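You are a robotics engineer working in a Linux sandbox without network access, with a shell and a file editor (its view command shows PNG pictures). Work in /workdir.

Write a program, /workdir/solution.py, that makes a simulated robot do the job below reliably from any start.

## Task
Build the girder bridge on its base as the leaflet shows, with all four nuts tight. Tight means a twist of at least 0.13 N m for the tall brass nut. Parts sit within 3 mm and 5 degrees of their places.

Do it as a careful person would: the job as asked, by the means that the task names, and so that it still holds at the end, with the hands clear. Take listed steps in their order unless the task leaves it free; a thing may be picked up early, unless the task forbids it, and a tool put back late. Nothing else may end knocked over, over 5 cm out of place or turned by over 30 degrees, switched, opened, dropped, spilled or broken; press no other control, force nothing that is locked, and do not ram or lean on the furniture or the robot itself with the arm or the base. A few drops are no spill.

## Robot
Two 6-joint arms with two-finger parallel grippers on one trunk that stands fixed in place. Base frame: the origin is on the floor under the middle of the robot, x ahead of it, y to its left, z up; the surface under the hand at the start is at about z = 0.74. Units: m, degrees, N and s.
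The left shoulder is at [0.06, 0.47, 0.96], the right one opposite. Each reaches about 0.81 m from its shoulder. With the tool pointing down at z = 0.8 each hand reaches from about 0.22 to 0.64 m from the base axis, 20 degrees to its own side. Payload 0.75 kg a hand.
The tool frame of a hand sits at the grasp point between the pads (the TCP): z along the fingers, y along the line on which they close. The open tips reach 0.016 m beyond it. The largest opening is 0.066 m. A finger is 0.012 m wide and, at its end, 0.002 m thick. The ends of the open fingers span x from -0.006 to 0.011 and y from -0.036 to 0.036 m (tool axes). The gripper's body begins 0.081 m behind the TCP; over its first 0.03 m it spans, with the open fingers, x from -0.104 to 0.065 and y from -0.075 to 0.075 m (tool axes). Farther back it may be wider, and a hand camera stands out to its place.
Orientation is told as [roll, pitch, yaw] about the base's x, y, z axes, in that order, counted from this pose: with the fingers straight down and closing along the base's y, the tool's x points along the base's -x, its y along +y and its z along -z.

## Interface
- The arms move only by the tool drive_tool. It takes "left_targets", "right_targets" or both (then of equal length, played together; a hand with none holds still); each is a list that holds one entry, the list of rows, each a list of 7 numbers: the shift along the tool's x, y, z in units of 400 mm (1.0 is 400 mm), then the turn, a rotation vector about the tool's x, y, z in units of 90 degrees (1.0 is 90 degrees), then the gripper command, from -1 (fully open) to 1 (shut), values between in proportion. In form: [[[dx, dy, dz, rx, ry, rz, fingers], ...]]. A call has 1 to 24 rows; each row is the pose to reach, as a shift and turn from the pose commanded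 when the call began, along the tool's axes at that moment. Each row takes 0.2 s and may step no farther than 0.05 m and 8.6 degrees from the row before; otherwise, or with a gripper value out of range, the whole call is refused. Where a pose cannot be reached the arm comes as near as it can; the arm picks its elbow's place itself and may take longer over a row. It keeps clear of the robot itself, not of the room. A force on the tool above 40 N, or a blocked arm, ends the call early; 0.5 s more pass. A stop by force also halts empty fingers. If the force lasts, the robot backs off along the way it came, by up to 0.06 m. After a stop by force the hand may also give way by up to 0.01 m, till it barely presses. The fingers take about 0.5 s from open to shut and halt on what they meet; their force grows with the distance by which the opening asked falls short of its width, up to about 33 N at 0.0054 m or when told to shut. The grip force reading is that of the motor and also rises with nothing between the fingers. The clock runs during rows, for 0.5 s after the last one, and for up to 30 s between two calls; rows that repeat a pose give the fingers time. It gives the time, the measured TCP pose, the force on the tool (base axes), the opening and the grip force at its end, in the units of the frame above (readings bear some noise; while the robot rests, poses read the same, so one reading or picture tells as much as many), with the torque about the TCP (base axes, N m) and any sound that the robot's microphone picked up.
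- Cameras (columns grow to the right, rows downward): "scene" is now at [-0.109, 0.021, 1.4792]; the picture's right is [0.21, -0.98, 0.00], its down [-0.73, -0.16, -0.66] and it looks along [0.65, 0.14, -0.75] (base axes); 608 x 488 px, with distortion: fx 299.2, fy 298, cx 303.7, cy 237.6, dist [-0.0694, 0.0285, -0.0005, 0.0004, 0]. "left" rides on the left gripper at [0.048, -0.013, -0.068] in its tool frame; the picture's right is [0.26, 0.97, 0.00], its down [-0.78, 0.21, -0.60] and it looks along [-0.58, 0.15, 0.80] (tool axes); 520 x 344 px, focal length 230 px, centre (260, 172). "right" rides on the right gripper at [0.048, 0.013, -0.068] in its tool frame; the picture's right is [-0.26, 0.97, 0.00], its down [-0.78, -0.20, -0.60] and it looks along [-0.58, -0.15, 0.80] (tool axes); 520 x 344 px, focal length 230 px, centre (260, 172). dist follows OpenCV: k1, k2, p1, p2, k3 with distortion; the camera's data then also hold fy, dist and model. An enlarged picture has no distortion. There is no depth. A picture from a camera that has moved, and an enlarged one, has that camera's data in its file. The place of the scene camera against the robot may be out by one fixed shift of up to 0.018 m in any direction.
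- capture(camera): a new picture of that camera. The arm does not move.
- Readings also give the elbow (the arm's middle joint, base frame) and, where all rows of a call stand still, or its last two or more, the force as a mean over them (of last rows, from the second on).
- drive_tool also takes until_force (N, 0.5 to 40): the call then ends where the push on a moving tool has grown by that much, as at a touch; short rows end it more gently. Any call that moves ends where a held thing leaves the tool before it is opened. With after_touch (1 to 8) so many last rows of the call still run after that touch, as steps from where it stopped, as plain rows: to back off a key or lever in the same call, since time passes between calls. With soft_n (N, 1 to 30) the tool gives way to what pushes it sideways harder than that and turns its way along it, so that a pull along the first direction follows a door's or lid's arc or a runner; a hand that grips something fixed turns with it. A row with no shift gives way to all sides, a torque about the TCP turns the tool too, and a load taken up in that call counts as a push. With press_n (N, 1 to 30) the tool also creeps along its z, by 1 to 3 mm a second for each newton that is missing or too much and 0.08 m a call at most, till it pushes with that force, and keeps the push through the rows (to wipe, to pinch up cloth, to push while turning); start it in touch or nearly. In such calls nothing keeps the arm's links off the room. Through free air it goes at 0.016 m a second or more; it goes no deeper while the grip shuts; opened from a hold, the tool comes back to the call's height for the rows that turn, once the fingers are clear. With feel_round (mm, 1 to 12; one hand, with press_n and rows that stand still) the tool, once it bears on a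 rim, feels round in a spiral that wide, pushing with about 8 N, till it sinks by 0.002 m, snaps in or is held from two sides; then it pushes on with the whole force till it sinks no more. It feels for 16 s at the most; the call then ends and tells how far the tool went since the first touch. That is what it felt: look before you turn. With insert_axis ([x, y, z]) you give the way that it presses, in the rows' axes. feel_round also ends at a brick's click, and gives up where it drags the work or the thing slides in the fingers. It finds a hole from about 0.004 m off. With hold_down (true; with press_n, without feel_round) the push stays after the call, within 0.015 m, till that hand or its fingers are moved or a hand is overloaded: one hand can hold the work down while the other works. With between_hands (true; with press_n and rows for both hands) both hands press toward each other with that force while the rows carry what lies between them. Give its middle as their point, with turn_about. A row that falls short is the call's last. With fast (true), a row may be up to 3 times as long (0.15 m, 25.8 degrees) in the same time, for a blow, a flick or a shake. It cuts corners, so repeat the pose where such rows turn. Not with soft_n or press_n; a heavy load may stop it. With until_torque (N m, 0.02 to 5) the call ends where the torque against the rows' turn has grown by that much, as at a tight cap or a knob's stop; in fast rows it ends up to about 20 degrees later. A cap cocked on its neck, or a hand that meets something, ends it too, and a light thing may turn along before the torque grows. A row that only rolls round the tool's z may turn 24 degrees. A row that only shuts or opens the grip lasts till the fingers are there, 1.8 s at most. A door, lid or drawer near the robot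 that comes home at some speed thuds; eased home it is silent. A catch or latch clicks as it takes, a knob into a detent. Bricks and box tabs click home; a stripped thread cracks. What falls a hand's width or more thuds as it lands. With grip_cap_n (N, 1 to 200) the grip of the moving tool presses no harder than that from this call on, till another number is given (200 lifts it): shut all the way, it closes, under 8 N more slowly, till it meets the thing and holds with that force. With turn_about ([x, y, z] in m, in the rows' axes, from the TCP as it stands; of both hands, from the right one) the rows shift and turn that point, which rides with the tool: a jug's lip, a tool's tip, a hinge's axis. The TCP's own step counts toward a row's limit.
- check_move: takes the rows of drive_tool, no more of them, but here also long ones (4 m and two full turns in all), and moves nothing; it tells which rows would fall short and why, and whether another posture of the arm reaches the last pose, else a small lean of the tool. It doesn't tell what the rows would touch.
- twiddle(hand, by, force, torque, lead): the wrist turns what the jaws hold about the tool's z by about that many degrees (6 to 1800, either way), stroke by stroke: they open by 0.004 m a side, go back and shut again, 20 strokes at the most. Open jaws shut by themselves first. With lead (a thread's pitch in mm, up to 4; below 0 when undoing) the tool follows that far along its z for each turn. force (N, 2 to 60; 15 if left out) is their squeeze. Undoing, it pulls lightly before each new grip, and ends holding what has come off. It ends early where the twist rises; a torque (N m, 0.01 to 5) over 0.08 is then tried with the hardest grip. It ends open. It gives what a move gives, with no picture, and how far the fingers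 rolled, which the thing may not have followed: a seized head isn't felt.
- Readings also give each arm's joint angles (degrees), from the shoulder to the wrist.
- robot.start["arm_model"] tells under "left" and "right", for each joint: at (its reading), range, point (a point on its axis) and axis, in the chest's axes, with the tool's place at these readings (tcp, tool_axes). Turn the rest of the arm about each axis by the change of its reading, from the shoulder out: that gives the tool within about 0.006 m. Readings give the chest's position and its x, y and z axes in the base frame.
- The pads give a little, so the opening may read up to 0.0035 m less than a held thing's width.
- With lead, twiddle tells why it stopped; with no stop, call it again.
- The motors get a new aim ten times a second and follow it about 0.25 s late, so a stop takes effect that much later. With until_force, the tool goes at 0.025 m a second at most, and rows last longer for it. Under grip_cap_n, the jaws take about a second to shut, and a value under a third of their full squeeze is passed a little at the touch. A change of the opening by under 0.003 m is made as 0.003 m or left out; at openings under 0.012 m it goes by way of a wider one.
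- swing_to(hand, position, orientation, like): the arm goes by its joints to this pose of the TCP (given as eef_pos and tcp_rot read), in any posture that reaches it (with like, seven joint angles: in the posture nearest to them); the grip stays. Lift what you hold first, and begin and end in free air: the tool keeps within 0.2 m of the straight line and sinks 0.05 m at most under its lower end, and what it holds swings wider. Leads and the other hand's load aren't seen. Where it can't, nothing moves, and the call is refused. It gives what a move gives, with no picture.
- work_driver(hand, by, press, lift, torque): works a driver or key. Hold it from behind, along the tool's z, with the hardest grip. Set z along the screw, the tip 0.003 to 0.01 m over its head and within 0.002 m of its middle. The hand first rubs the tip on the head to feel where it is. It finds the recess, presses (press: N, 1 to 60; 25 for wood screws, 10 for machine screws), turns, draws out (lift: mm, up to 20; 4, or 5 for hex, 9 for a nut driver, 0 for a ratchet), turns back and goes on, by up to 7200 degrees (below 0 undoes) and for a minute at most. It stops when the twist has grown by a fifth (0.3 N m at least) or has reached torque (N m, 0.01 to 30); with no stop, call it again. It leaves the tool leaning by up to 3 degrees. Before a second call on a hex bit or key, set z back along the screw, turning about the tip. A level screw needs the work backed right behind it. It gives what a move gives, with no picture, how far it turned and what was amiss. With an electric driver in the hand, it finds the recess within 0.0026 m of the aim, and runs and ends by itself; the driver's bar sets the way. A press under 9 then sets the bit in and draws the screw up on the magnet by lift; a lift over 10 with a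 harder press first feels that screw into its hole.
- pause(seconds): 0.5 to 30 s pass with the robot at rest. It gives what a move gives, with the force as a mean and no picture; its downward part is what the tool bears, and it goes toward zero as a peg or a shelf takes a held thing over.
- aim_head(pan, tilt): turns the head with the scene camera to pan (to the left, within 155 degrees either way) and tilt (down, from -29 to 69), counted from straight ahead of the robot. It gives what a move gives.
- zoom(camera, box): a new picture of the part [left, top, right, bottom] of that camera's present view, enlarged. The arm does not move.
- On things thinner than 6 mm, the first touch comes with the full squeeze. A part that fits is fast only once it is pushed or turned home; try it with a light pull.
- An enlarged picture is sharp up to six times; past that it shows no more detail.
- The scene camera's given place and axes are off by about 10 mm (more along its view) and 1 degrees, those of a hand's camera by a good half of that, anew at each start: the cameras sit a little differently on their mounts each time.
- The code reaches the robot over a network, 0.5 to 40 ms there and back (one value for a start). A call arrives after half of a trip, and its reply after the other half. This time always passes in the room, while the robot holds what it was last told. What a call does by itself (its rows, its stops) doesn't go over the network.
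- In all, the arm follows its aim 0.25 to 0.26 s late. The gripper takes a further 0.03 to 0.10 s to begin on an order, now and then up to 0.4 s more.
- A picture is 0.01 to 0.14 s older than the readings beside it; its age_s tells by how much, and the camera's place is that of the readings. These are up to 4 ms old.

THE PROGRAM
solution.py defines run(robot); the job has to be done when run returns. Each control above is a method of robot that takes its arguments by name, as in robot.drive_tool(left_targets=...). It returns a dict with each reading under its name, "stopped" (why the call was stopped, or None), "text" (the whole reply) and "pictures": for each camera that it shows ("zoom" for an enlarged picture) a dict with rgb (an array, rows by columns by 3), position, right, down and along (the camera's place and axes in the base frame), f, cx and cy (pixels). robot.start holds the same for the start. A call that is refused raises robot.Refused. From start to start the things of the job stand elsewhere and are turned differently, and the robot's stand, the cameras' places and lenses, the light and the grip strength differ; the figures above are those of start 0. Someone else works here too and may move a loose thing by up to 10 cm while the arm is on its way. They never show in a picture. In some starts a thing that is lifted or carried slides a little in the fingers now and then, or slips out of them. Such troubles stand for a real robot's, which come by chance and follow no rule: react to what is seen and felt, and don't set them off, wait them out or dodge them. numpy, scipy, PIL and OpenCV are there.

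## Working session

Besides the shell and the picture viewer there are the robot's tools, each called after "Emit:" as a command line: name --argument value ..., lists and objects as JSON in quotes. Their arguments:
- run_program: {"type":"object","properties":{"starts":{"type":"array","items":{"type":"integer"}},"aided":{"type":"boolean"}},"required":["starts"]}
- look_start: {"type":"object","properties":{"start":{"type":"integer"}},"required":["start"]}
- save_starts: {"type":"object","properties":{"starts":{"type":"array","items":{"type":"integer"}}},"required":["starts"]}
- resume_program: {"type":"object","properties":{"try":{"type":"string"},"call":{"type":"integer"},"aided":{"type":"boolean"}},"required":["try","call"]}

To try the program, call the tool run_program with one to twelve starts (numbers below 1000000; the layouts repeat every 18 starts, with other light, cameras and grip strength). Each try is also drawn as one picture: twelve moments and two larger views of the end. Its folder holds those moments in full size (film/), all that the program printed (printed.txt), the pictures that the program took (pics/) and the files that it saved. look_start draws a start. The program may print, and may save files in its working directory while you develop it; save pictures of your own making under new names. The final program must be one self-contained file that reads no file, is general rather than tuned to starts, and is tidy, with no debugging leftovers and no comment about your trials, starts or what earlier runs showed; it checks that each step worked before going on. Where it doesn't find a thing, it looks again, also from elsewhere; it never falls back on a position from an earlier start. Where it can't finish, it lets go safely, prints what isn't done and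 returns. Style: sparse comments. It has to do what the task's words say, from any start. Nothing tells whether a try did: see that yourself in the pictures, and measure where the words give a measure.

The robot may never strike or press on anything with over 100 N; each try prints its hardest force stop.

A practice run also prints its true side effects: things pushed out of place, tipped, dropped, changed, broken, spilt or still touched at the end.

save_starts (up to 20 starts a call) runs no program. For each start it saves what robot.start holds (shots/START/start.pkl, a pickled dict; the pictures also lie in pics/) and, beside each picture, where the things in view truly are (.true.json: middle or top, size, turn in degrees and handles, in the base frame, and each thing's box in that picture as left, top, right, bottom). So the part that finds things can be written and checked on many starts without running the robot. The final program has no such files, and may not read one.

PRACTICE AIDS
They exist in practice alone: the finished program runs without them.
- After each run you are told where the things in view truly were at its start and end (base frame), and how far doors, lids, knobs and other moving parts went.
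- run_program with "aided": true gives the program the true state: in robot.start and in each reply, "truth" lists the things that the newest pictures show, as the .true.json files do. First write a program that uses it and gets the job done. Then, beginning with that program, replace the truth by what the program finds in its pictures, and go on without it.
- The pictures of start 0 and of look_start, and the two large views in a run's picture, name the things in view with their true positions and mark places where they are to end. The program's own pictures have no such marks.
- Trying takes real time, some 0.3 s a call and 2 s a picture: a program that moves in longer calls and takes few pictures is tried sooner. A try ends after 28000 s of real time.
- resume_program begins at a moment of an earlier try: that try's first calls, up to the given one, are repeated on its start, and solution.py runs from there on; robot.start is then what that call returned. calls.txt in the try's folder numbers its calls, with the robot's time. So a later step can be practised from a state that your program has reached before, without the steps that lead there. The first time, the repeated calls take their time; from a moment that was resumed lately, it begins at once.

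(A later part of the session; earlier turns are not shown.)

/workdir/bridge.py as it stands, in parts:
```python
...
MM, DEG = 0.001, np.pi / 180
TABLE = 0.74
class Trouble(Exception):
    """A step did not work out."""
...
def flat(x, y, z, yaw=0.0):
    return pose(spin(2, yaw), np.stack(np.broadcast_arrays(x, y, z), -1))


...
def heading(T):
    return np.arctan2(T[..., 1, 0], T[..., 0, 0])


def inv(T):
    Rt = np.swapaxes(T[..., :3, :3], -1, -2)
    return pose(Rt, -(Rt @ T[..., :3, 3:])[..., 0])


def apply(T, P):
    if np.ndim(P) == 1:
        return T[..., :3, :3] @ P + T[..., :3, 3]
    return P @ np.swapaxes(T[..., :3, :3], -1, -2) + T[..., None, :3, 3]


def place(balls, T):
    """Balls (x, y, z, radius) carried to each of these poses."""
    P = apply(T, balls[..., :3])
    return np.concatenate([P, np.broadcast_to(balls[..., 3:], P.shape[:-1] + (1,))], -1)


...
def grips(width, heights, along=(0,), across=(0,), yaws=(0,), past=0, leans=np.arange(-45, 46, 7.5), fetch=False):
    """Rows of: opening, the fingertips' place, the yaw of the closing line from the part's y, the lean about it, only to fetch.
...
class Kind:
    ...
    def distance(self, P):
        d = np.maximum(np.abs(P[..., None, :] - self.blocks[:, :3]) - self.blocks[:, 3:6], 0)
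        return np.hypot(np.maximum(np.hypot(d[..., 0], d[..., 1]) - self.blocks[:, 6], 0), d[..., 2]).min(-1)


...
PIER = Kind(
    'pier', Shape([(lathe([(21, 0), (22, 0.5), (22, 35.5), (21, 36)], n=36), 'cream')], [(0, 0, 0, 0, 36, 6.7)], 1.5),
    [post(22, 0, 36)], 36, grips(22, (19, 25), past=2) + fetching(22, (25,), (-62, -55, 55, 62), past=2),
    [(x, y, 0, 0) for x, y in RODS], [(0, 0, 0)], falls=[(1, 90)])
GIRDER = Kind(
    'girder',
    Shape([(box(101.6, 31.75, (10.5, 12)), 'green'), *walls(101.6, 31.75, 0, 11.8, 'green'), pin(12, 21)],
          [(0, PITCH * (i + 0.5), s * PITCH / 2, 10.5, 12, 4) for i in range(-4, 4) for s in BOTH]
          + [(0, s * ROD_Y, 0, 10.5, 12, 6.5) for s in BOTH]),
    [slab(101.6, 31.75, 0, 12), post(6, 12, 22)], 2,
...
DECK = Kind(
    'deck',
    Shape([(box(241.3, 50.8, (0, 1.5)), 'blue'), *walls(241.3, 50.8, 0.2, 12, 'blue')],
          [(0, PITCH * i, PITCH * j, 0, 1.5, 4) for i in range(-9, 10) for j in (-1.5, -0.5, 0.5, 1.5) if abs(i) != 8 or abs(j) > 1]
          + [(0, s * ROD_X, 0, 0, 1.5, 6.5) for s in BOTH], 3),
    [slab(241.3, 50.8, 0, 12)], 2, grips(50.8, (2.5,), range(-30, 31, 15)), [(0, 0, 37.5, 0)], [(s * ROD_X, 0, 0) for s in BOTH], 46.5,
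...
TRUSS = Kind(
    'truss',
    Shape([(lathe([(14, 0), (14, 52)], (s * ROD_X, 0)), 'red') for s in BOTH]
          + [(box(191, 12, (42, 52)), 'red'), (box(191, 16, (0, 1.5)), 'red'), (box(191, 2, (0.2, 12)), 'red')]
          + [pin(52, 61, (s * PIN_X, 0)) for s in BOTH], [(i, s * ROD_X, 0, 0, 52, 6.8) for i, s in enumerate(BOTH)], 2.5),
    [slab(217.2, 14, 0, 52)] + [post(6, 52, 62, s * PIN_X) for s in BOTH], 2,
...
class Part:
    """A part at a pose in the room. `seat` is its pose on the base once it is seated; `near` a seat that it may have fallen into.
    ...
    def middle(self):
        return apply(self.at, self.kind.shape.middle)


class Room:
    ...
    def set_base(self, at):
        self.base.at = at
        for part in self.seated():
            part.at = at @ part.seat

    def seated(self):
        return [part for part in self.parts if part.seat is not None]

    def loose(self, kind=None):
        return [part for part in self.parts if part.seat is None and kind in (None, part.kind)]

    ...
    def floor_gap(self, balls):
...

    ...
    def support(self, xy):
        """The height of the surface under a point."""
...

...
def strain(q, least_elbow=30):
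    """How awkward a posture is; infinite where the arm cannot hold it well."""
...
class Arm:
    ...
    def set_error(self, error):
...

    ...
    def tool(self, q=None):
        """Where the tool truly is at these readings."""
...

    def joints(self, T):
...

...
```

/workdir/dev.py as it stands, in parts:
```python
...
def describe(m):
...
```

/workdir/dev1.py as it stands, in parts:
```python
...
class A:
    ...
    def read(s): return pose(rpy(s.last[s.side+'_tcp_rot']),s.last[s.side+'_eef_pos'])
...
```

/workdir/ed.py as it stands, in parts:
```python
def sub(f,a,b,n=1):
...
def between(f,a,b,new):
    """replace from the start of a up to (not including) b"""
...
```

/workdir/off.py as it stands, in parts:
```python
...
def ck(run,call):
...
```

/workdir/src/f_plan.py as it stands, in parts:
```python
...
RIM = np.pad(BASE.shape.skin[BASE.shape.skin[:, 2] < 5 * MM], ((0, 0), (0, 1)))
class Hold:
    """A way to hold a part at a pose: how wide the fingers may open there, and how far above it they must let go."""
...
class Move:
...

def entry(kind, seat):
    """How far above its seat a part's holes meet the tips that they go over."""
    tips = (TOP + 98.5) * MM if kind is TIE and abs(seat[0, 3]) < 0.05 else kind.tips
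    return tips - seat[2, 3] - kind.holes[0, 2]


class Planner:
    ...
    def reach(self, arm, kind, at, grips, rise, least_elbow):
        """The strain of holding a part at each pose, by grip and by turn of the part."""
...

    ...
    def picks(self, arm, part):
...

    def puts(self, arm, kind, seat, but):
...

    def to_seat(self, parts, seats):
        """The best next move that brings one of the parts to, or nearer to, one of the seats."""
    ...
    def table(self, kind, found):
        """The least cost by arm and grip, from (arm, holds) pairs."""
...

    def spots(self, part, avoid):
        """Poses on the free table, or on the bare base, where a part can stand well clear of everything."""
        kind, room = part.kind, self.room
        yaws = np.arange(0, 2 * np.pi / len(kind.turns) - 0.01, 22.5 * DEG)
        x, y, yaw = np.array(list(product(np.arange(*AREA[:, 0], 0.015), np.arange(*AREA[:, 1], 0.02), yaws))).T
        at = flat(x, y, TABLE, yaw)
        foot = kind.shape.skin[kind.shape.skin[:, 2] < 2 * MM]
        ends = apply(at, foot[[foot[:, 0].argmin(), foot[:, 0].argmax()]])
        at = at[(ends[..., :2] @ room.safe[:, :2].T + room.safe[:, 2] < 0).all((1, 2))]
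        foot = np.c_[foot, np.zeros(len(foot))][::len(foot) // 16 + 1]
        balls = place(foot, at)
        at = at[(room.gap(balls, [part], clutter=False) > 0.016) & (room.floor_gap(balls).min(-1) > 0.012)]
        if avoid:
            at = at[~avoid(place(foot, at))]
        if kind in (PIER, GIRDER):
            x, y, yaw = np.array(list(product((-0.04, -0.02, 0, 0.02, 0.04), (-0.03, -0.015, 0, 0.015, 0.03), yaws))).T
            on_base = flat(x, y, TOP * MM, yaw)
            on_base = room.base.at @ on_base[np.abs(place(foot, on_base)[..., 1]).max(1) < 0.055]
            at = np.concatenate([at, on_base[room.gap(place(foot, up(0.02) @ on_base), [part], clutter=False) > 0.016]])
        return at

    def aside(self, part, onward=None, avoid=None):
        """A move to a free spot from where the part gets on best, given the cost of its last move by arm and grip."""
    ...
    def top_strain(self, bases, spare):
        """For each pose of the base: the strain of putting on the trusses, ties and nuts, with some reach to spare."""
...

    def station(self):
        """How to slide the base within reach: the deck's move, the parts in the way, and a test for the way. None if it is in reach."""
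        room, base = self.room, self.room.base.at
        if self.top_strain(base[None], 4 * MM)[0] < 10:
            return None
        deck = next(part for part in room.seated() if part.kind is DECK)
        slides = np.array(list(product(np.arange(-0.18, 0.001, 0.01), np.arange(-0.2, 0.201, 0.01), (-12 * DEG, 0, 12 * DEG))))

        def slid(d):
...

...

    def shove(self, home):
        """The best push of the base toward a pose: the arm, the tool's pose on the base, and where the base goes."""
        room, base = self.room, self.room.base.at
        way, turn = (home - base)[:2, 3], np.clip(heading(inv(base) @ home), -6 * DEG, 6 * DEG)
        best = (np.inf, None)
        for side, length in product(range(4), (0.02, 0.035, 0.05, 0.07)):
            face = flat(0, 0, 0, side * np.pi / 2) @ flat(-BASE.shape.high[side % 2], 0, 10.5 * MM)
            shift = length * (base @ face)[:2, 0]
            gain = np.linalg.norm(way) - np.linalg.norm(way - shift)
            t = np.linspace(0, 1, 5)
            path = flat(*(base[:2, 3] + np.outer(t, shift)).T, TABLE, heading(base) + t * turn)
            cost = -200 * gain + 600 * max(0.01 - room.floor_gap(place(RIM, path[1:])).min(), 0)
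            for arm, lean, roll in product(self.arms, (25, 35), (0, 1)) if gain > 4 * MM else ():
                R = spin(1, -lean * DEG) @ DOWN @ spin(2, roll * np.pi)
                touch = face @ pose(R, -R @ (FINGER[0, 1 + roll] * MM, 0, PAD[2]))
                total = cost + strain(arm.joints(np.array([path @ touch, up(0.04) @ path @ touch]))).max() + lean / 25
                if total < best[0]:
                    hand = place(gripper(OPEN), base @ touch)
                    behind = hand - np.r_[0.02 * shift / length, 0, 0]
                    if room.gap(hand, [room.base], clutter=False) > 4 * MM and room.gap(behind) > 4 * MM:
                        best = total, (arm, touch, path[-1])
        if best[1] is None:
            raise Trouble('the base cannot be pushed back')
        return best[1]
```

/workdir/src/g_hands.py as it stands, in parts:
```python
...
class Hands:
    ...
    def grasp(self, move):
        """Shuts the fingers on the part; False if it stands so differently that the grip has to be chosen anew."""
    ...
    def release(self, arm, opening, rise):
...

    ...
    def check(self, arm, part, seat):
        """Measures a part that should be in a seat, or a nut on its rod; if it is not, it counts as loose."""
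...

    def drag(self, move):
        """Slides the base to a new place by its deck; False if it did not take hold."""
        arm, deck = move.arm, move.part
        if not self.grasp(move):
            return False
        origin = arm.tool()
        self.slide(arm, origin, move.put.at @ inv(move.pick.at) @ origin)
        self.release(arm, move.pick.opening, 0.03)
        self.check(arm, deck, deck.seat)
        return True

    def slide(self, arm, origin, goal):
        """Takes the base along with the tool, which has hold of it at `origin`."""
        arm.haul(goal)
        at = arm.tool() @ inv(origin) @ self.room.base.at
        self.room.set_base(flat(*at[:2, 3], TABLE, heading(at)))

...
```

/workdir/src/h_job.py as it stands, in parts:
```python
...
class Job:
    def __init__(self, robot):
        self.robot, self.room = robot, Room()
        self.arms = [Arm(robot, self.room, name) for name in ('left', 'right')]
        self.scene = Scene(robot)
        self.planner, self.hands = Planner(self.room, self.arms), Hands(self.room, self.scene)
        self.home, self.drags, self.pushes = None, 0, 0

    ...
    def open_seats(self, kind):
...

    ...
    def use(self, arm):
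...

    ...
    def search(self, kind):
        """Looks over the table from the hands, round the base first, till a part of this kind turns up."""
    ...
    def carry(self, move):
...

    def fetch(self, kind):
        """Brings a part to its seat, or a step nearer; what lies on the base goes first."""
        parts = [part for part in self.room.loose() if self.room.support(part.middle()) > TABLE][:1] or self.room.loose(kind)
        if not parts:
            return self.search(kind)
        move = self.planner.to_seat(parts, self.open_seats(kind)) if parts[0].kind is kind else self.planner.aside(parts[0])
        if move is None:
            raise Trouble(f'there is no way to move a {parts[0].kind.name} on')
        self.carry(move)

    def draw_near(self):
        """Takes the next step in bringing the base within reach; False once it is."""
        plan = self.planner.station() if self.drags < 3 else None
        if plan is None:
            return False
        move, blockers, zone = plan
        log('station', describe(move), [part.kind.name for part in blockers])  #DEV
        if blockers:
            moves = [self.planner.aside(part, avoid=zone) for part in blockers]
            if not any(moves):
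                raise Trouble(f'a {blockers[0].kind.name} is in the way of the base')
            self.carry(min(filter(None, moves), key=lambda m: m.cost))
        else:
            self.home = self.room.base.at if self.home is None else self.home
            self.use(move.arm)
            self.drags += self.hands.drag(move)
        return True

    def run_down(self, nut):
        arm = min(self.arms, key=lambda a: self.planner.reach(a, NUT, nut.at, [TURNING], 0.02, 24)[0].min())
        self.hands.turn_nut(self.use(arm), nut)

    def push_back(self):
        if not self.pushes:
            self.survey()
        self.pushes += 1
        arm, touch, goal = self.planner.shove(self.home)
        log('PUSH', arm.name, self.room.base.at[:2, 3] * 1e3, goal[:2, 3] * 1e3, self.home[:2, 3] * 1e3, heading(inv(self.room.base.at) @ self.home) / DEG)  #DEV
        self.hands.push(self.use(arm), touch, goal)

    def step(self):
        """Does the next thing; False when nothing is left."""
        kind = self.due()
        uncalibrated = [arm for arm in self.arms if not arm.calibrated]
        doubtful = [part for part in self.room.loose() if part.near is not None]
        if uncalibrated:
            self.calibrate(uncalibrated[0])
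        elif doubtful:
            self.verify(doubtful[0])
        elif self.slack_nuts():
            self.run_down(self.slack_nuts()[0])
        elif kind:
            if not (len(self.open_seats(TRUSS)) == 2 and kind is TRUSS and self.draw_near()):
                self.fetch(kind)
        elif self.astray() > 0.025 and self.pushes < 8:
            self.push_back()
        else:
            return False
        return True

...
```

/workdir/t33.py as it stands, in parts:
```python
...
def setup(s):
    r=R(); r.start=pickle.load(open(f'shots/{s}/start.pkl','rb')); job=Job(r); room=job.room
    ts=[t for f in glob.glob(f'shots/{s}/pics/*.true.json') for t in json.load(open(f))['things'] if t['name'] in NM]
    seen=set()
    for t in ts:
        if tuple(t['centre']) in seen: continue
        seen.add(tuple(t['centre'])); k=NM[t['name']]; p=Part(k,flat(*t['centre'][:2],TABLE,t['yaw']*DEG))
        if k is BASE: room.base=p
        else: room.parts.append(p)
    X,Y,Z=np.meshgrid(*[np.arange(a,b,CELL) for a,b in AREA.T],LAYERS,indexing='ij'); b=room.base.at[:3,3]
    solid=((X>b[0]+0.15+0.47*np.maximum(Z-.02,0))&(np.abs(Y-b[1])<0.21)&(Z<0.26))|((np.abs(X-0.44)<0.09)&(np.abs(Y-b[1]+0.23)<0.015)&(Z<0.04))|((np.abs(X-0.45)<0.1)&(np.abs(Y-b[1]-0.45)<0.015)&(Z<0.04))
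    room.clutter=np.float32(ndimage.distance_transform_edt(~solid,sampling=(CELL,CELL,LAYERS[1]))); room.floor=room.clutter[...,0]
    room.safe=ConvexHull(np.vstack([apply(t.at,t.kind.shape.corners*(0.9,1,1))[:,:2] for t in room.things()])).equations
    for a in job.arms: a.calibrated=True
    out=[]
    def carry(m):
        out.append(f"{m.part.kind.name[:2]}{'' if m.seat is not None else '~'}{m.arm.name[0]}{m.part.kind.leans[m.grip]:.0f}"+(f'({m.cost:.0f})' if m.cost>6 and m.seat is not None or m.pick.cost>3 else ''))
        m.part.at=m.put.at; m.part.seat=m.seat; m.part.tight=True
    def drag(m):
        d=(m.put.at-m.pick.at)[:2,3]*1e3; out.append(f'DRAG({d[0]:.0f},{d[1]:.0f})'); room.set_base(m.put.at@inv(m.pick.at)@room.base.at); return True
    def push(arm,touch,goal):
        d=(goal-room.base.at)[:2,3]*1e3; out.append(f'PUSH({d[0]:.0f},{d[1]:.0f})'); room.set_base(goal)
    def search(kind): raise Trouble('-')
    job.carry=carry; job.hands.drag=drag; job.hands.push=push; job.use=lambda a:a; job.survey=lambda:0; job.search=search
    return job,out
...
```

```bash
cd /workdir && python - <<'E'
from ed import *
between('f_plan.py','    def station(self','    def shove(','''    def slid(self, slides):
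        base = self.room.base.at
        return flat(base[0, 3] + slides[..., 0], base[1, 3] + slides[..., 1], TABLE, heading(base) + slides[..., 2])

    def station(self):
        """A slide of the base that brings its top within reach; None if it is in reach."""
        if self.top_strain(self.room.base.at[None], 4 * MM)[0] < 10:
            return None
        slides = np.array(list(product(np.arange(-0.18, 0.001, 0.01), np.arange(-0.2, 0.201, 0.01), (-12 * DEG, 0, 12 * DEG))))
        slide = self.best_slide(slides, self.top_strain(self.slid(slides), 12 * MM))
        if slide is None:
            raise Trouble('the base cannot be brought within reach')
        return slide

    def unblock(self, parts, seats, most):
        """A slide of the base after which one of the parts can be taken and seated, at a cost below `most`; or None."""
        room, base, kind = self.room, self.room.base.at, parts[0].kind
        slides = np.array(list(product((0, -0.025, -0.05), (-0.06, -0.045, -0.03, 0, 0.03, 0.045, 0.06), (0,))))
        cost = []
        for at in self.slid(slides):
            room.set_base(at)
            cost.append((self.table(kind, [(arm, self.picks(arm, part)) for arm in self.arms for part in parts]) + kind.effort).min()
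                        + self.table(kind, [(arm, self.puts(arm, kind, seat, ())) for arm in self.arms for seat in seats]).min())
        room.set_base(base)
        return self.best_slide(slides, np.where(np.array(cost) < most, cost, np.inf))

    def best_slide(self, slides, cost):
        """Of these slides (x, y, yaw), the best that can be made, by a seated part as a handle or else by pushing."""
        room, base = self.room, self.room.base.at
        cost = cost + 50 * np.hypot(slides[:, 0], 1.5 * slides[:, 1]) + 8 * np.abs(slides[:, 2])
        handles = [(arm, part, grip, pick) for part in room.seated() if part.kind in (PIER, GIRDER, DECK) and len(room.seated()) < 8
                   for arm in self.arms for grip, pick in self.picks(arm, part).items() if part.kind.firm[grip]]
        movable = {part: any(self.picks(arm, part) for arm in self.arms) for part in room.loose()}
        best = (np.inf, None)
        for k in np.argsort(cost)[:400]:
            if cost[k] >= best[0]:
                break
            goal = self.slid(slides[k])
            swept = place(RIM, self.slid(np.outer(np.linspace(0.3, 1, 8) ** 2, slides[k]))).reshape(-1, 4)
            blockers = [part for part in room.loose() if part.kind.distance(apply(inv(part.at), swept[:, :3])).min()
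                        < min(0.014, part.kind.distance(apply(inv(part.at) @ base, RIM[:, :3])).min() - MM)]
            total = cost[k] + 3 * len(blockers) + 600 * max(0.015 - room.floor_gap(swept).min(), 0)
            if total < best[0] and all(movable[part] for part in blockers):
                moves = [Move(arm, part, grip, pick, Hold(0, goal @ inv(base) @ pick.at, pick.opening, 0)) for arm, part, grip, pick in handles]
                for move in moves:
                    move.cost += strain(move.arm.joints(move.put.at @ move.part.kind.grips[move.grip])) + 8 * (move.part.kind is not DECK)
                move = min(moves, key=lambda m: m.cost, default=None)
                total += move.cost / 4 if move else 5
                if total < best[0]:
                    best = total, Slide(goal, move, blockers, ConvexHull(swept[:, :2]).equations)
        return best[1]

''')
sub('f_plan.py','''def entry(kind, seat):''','''Slide = namedtuple('Slide', 'goal move blockers zone')


def entry(kind, seat):''')
sub('f_plan.py','''        if avoid:
            at = at[~avoid(place(foot, at))]
''','''        if avoid is not None:
            at = at[((place(foot, at)[..., :2] @ avoid[:, :2].T + avoid[:, 2]).max(-1) > 0.025).all(-1)]
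''')
sub('f_plan.py',"        if kind in (PIER, GIRDER):\n","        if kind in (PIER, GIRDER) and avoid is None:\n")
between('h_job.py','    def fetch(self','    def run_down(','''    def fetch(self, kind):
        """Brings a part to its seat, or a step nearer; what lies on the base goes first."""
        planner, seats = self.planner, self.open_seats(kind)
        parts = [part for part in self.room.loose() if self.room.support(part.middle()) > TABLE][:1] or self.room.loose(kind)
        if not parts:
            return self.search(kind)
        move = planner.to_seat(parts, seats) if parts[0].kind is kind else planner.aside(parts[0])
        awkward = move.pick.cost + move.part.kind.effort[move.grip] if move else np.inf
        slide = awkward > 9 and self.slides < 6 and self.room.support(parts[0].middle()) == TABLE and planner.unblock(parts, seats, awkward - 4)
        if slide:
            self.slide_base(slide)
        elif move:
            self.carry(move)
        else:
            raise Trouble(f'there is no way to move a {parts[0].kind.name} on')

    def slide_base(self, slide):
        """Clears a part out of the base's way or, once that is free, slides the base."""
        log('slide', (slide.goal - self.room.base.at)[:2, 3] * 1e3, slide.move and describe(slide.move), [part.kind.name for part in slide.blockers])  #DEV
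        if slide.blockers:
            moves = [self.planner.aside(part, avoid=slide.zone) for part in slide.blockers]
            if not any(moves):
                raise Trouble(f'a {slide.blockers[0].kind.name} is in the way of the base')
            return self.carry(min(filter(None, moves), key=lambda move: move.cost))
        self.home = self.room.base.at if self.home is None else self.home
        self.slides += 1
        if slide.move:
            self.use(slide.move.arm)
            self.hands.drag(slide.move)
        else:
            self.push(slide.goal)

    def push(self, goal):
        arm, touch, goal = self.planner.shove(goal)
        log('PUSH', arm.name, self.room.base.at[:2, 3] * 1e3, goal[:2, 3] * 1e3, self.home[:2, 3] * 1e3, heading(inv(self.room.base.at) @ self.home) / DEG)  #DEV
        self.hands.push(self.use(arm), touch, goal)

''')
between('h_job.py',"        arm, touch, goal = self.planner.shove(self.home)","    def step(","        self.push(self.home)\n\n")
sub('h_job.py',"self.home, self.drags, self.pushes","self.home, self.slides, self.pushes")
sub('h_job.py','''            if not (len(self.open_seats(TRUSS)) == 2 and kind is TRUSS and self.draw_near()):
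                self.fetch(kind)
''','''            slide = kind is TRUSS and len(self.open_seats(TRUSS)) == 2 and self.slides < 6 and self.planner.station()
            self.slide_base(slide) if slide else self.fetch(kind)
''')
between('g_hands.py','    def drag(self','    def slide(self','''    def drag(self, move):
        """Slides the base to a new place by a seated part."""
        arm, part = move.arm, move.part
        if self.grasp(move):
            origin = arm.tool()
            self.slide(arm, origin, move.put.at @ inv(move.pick.at) @ origin)
            self.release(arm, move.pick.opening, 0.03)
            self.check(arm, part, part.seat)

''')
sub('f_plan.py',"the base cannot be pushed back","the base cannot be pushed")
# dev: real rooms for layouts 1-8
s=open('t33.py').read()
s=s.replace("    for a in job.arms: a.calibrated=True\n","""    if os.environ.get('REAL'):
        run=sorted(glob.glob(f'runs/{os.environ["REAL"]}_start{s}'))[-1][5:]; calls=sorted(int(f[:-4]) for f in os.listdir(f'runs/{run}/ck') if f[0].isdigit())
        old=ck(run,calls[2]); room.base.at=old.room.base.at; room.parts=[Part(p.kind,p.at) for p in old.room.parts]; room.safe=old.room.safe
        if os.environ['REAL']>'034': room.clutter,room.floor=old.room.clutter,old.room.floor
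        for a,o in zip(job.arms,old.arms): a.set_error(o.error)
    for a in job.arms: a.calibrated=True
""").replace("out.append(f'DRAG({d[0]:.0f},{d[1]:.0f})')","out.append(f'DRAG{m.part.kind.name[0]}({d[0]:.0f},{d[1]:.0f})')").replace("shots/{s}/","shots/{s%18}/")
open('t33.py','w').write(s)
E
./build.sh; (python t33.py 8 13 16 3 > /tmp/a.txt 2>&1 &  REAL=034 python t33.py 1 2 3 4 5 6 7 8 > /tmp/b.txt 2>&1; wait); cat /tmp/a.txt /tmp/b.txt
```

```text
8 [528 -25] pil-8 pil-22 pil-45 DRAGp(0,-30) pi~l-45 pir-15 gil-22 gi~l0 gir38 der-22 DRAGd(-90,50) trr-8 trl-22 til0 til-8 til30 ti~l0 tir0 nur0 nur0(6) - 15s
13 [518  25] pil0 pil-15 pil-38 DRAGp(-0,30) pil-45 gil0 gil45 del-15 DRAGd(-90,-40) trl-8 trr-22 til0 til0 til-22 til45 nur0 nur0(6) - 12s
16 [578  25] pil-8 pil-22 pil-45 pi~l0 pir-30 gil-15 gi~l-45 gir-38 del-45(6) tr~l0 DRAGp(-140,-20) trl-8 trl22 til0 til-8 til22 ti~l8 tir-45 nu~r-30 nur0 nu~r-30 nur0 - 14s
3 [ 519 -295] pir-15 pir-15 pir-38 pi~l-38 pir-8 gir-15 gi~l-38 gir0 der8 trr0 trr0 tir0 tir0 tir-8 ti~l0 tir0 nur0 THE BASE CANNOT BE PUSHED 8s
1 [ 544 -134] pil-22 pil-38 pi~l-15 pir-8 pi~l-15 pir-8 gil45 gi~l-15 gir-8 der-15 tr~r-8 DRAGd(-150,-40) trr0 trr-8 til30 ti~l-8 tir0 ti~l-8 tir0 ti~l8 tir-8 nur0 nur0 nur0(6) nu~r-15 nur0 PUSH(70,5) PUSH(70,5) THE BASE CANNOT BE PUSHED 18s
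2 [530  -9] pil0 pil-15 pil-45 pi~l0 pir-22 gil-8 gi~l8 gir-15 de~l0 del30 nu~r0 DRAGd(-90,-10) trr-8 trr-22 til0 til-8 til38 ti~l30 tir0 nur0 nur0 nu~r-15 nul0 nu~r-15 nul0 PUSH(70,4) 16s
3 [ 514 -296] pir-15 pir-15 pir-45 pi~l-38 pir0 gir-15 gi~l-30 gir-8 der8 trr0 trr0 tir0 tir0 tir-8 ti~l0 tir0 nur0 nur0 THE BASE CANNOT BE PUSHED 9s
4 [513 -80] pil-15 pil-30 pi~l-22 pir0 pi~l0 pir-15 gir0 gil30 der-15 DRAGd(-100,50) trr0 trr15 til0 til15 ti~l0 tir0 ti~l0 tir0 nur0(6) nu~r-30 nur0 nu~r-15 nul0 nu~r30(13) nul0 PUSH(68,17) PUSH(10,-69) 14s
5 [546 -23] pil-8 pir-22 pil-22 pir-45(9) gil-15 gi~l22 gir-22 der-22 DRAGd(-90,30) trl-8 trl-22 til0 til-8 til30 ti~l-15 tir0 nur0 nur0 nu~r0 nul0 nu~r0(7) nul0 PUSH(70,-0) PUSH(-0,-35) 8s
6 [521  85] pil0 pil-8 pil-22 pil-45 gil0 gil38 del-15 DRAGd(-100,100) trl0 trl15 til0 til0 til8 til0 nu~r0 nul0 nu~r-15 nul0 nu~r0 nul0 nu~r0(7) nul0 PUSH(-1,-70) PUSH(70,-1) PUSH(35,-0) PUSH(-0,-35) 8s
7 [561 -76] pir0 pil-22 pil38 pir-45 gi~l-15 gir-8 gi~l-30 gil-38 der22 ti~l-8 tr~l-38 DRAGd(-150,30) trr0 trl-30 til0 til22 ti~l-30 tir-30 ti~l-8 tir-30 nur0 nur0 nu~r-30 nul0 nu~r-45 nul0 PUSH(68,15) PUSH(70,7) PUSH(-0,-50) 16s
8 [532 -22] pil-8 pil-22 pil-45 DRAGp(0,-45) pi~l-38 pir-15 gil-22 gi~l-22 gir-8 der-22 tr~l0 DRAGd(-130,30) trr0 trl22 til0 til-8 til38 ti~l0 tir-15 nur0 nur0(6) nu~r-30 nul0 nu~r-30 nul0 PUSH(70,-1) PUSH(50,-0) 17s
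```

```bash
cd /workdir && ls && wc -l src/*.py
```

```text
__pycache__
bridge.py
build.sh
cal.pkl
calx.pkl
dev.py
dev0.py
dev1.py
ed.py
full.py
geo.pkl
geo.py
geofit.pkl
geofit2.pkl
kin.py
lay.py
lg.sh
mont.py
off.py
pics
runs
shots
solution.py
src
src_034
start0
t1.py
t10.py
t11.py
t12.py
t13.py
t14.py
t15.py
t16.py
t17.py
t18.py
t19.py
t2.py
t20.py
t21.py
t22.py
t23.py
t24.py
t25.py
t26.py
t27.py
t28.py
t29.py
t3.py
t30.py
t31.py
t32.py
t33.py
t34.py
t4.py
t5.py
t6.py
t7.py
t8.py
t9.py
v
vis.py
   120 src/a_kin.py
   305 src/b_vision.py
   149 src/c_parts.py
   210 src/d_room.py
   388 src/e_arm.py
   264 src/f_plan.py
   335 src/g_hands.py
   225 src/h_job.py
  1996 total
```

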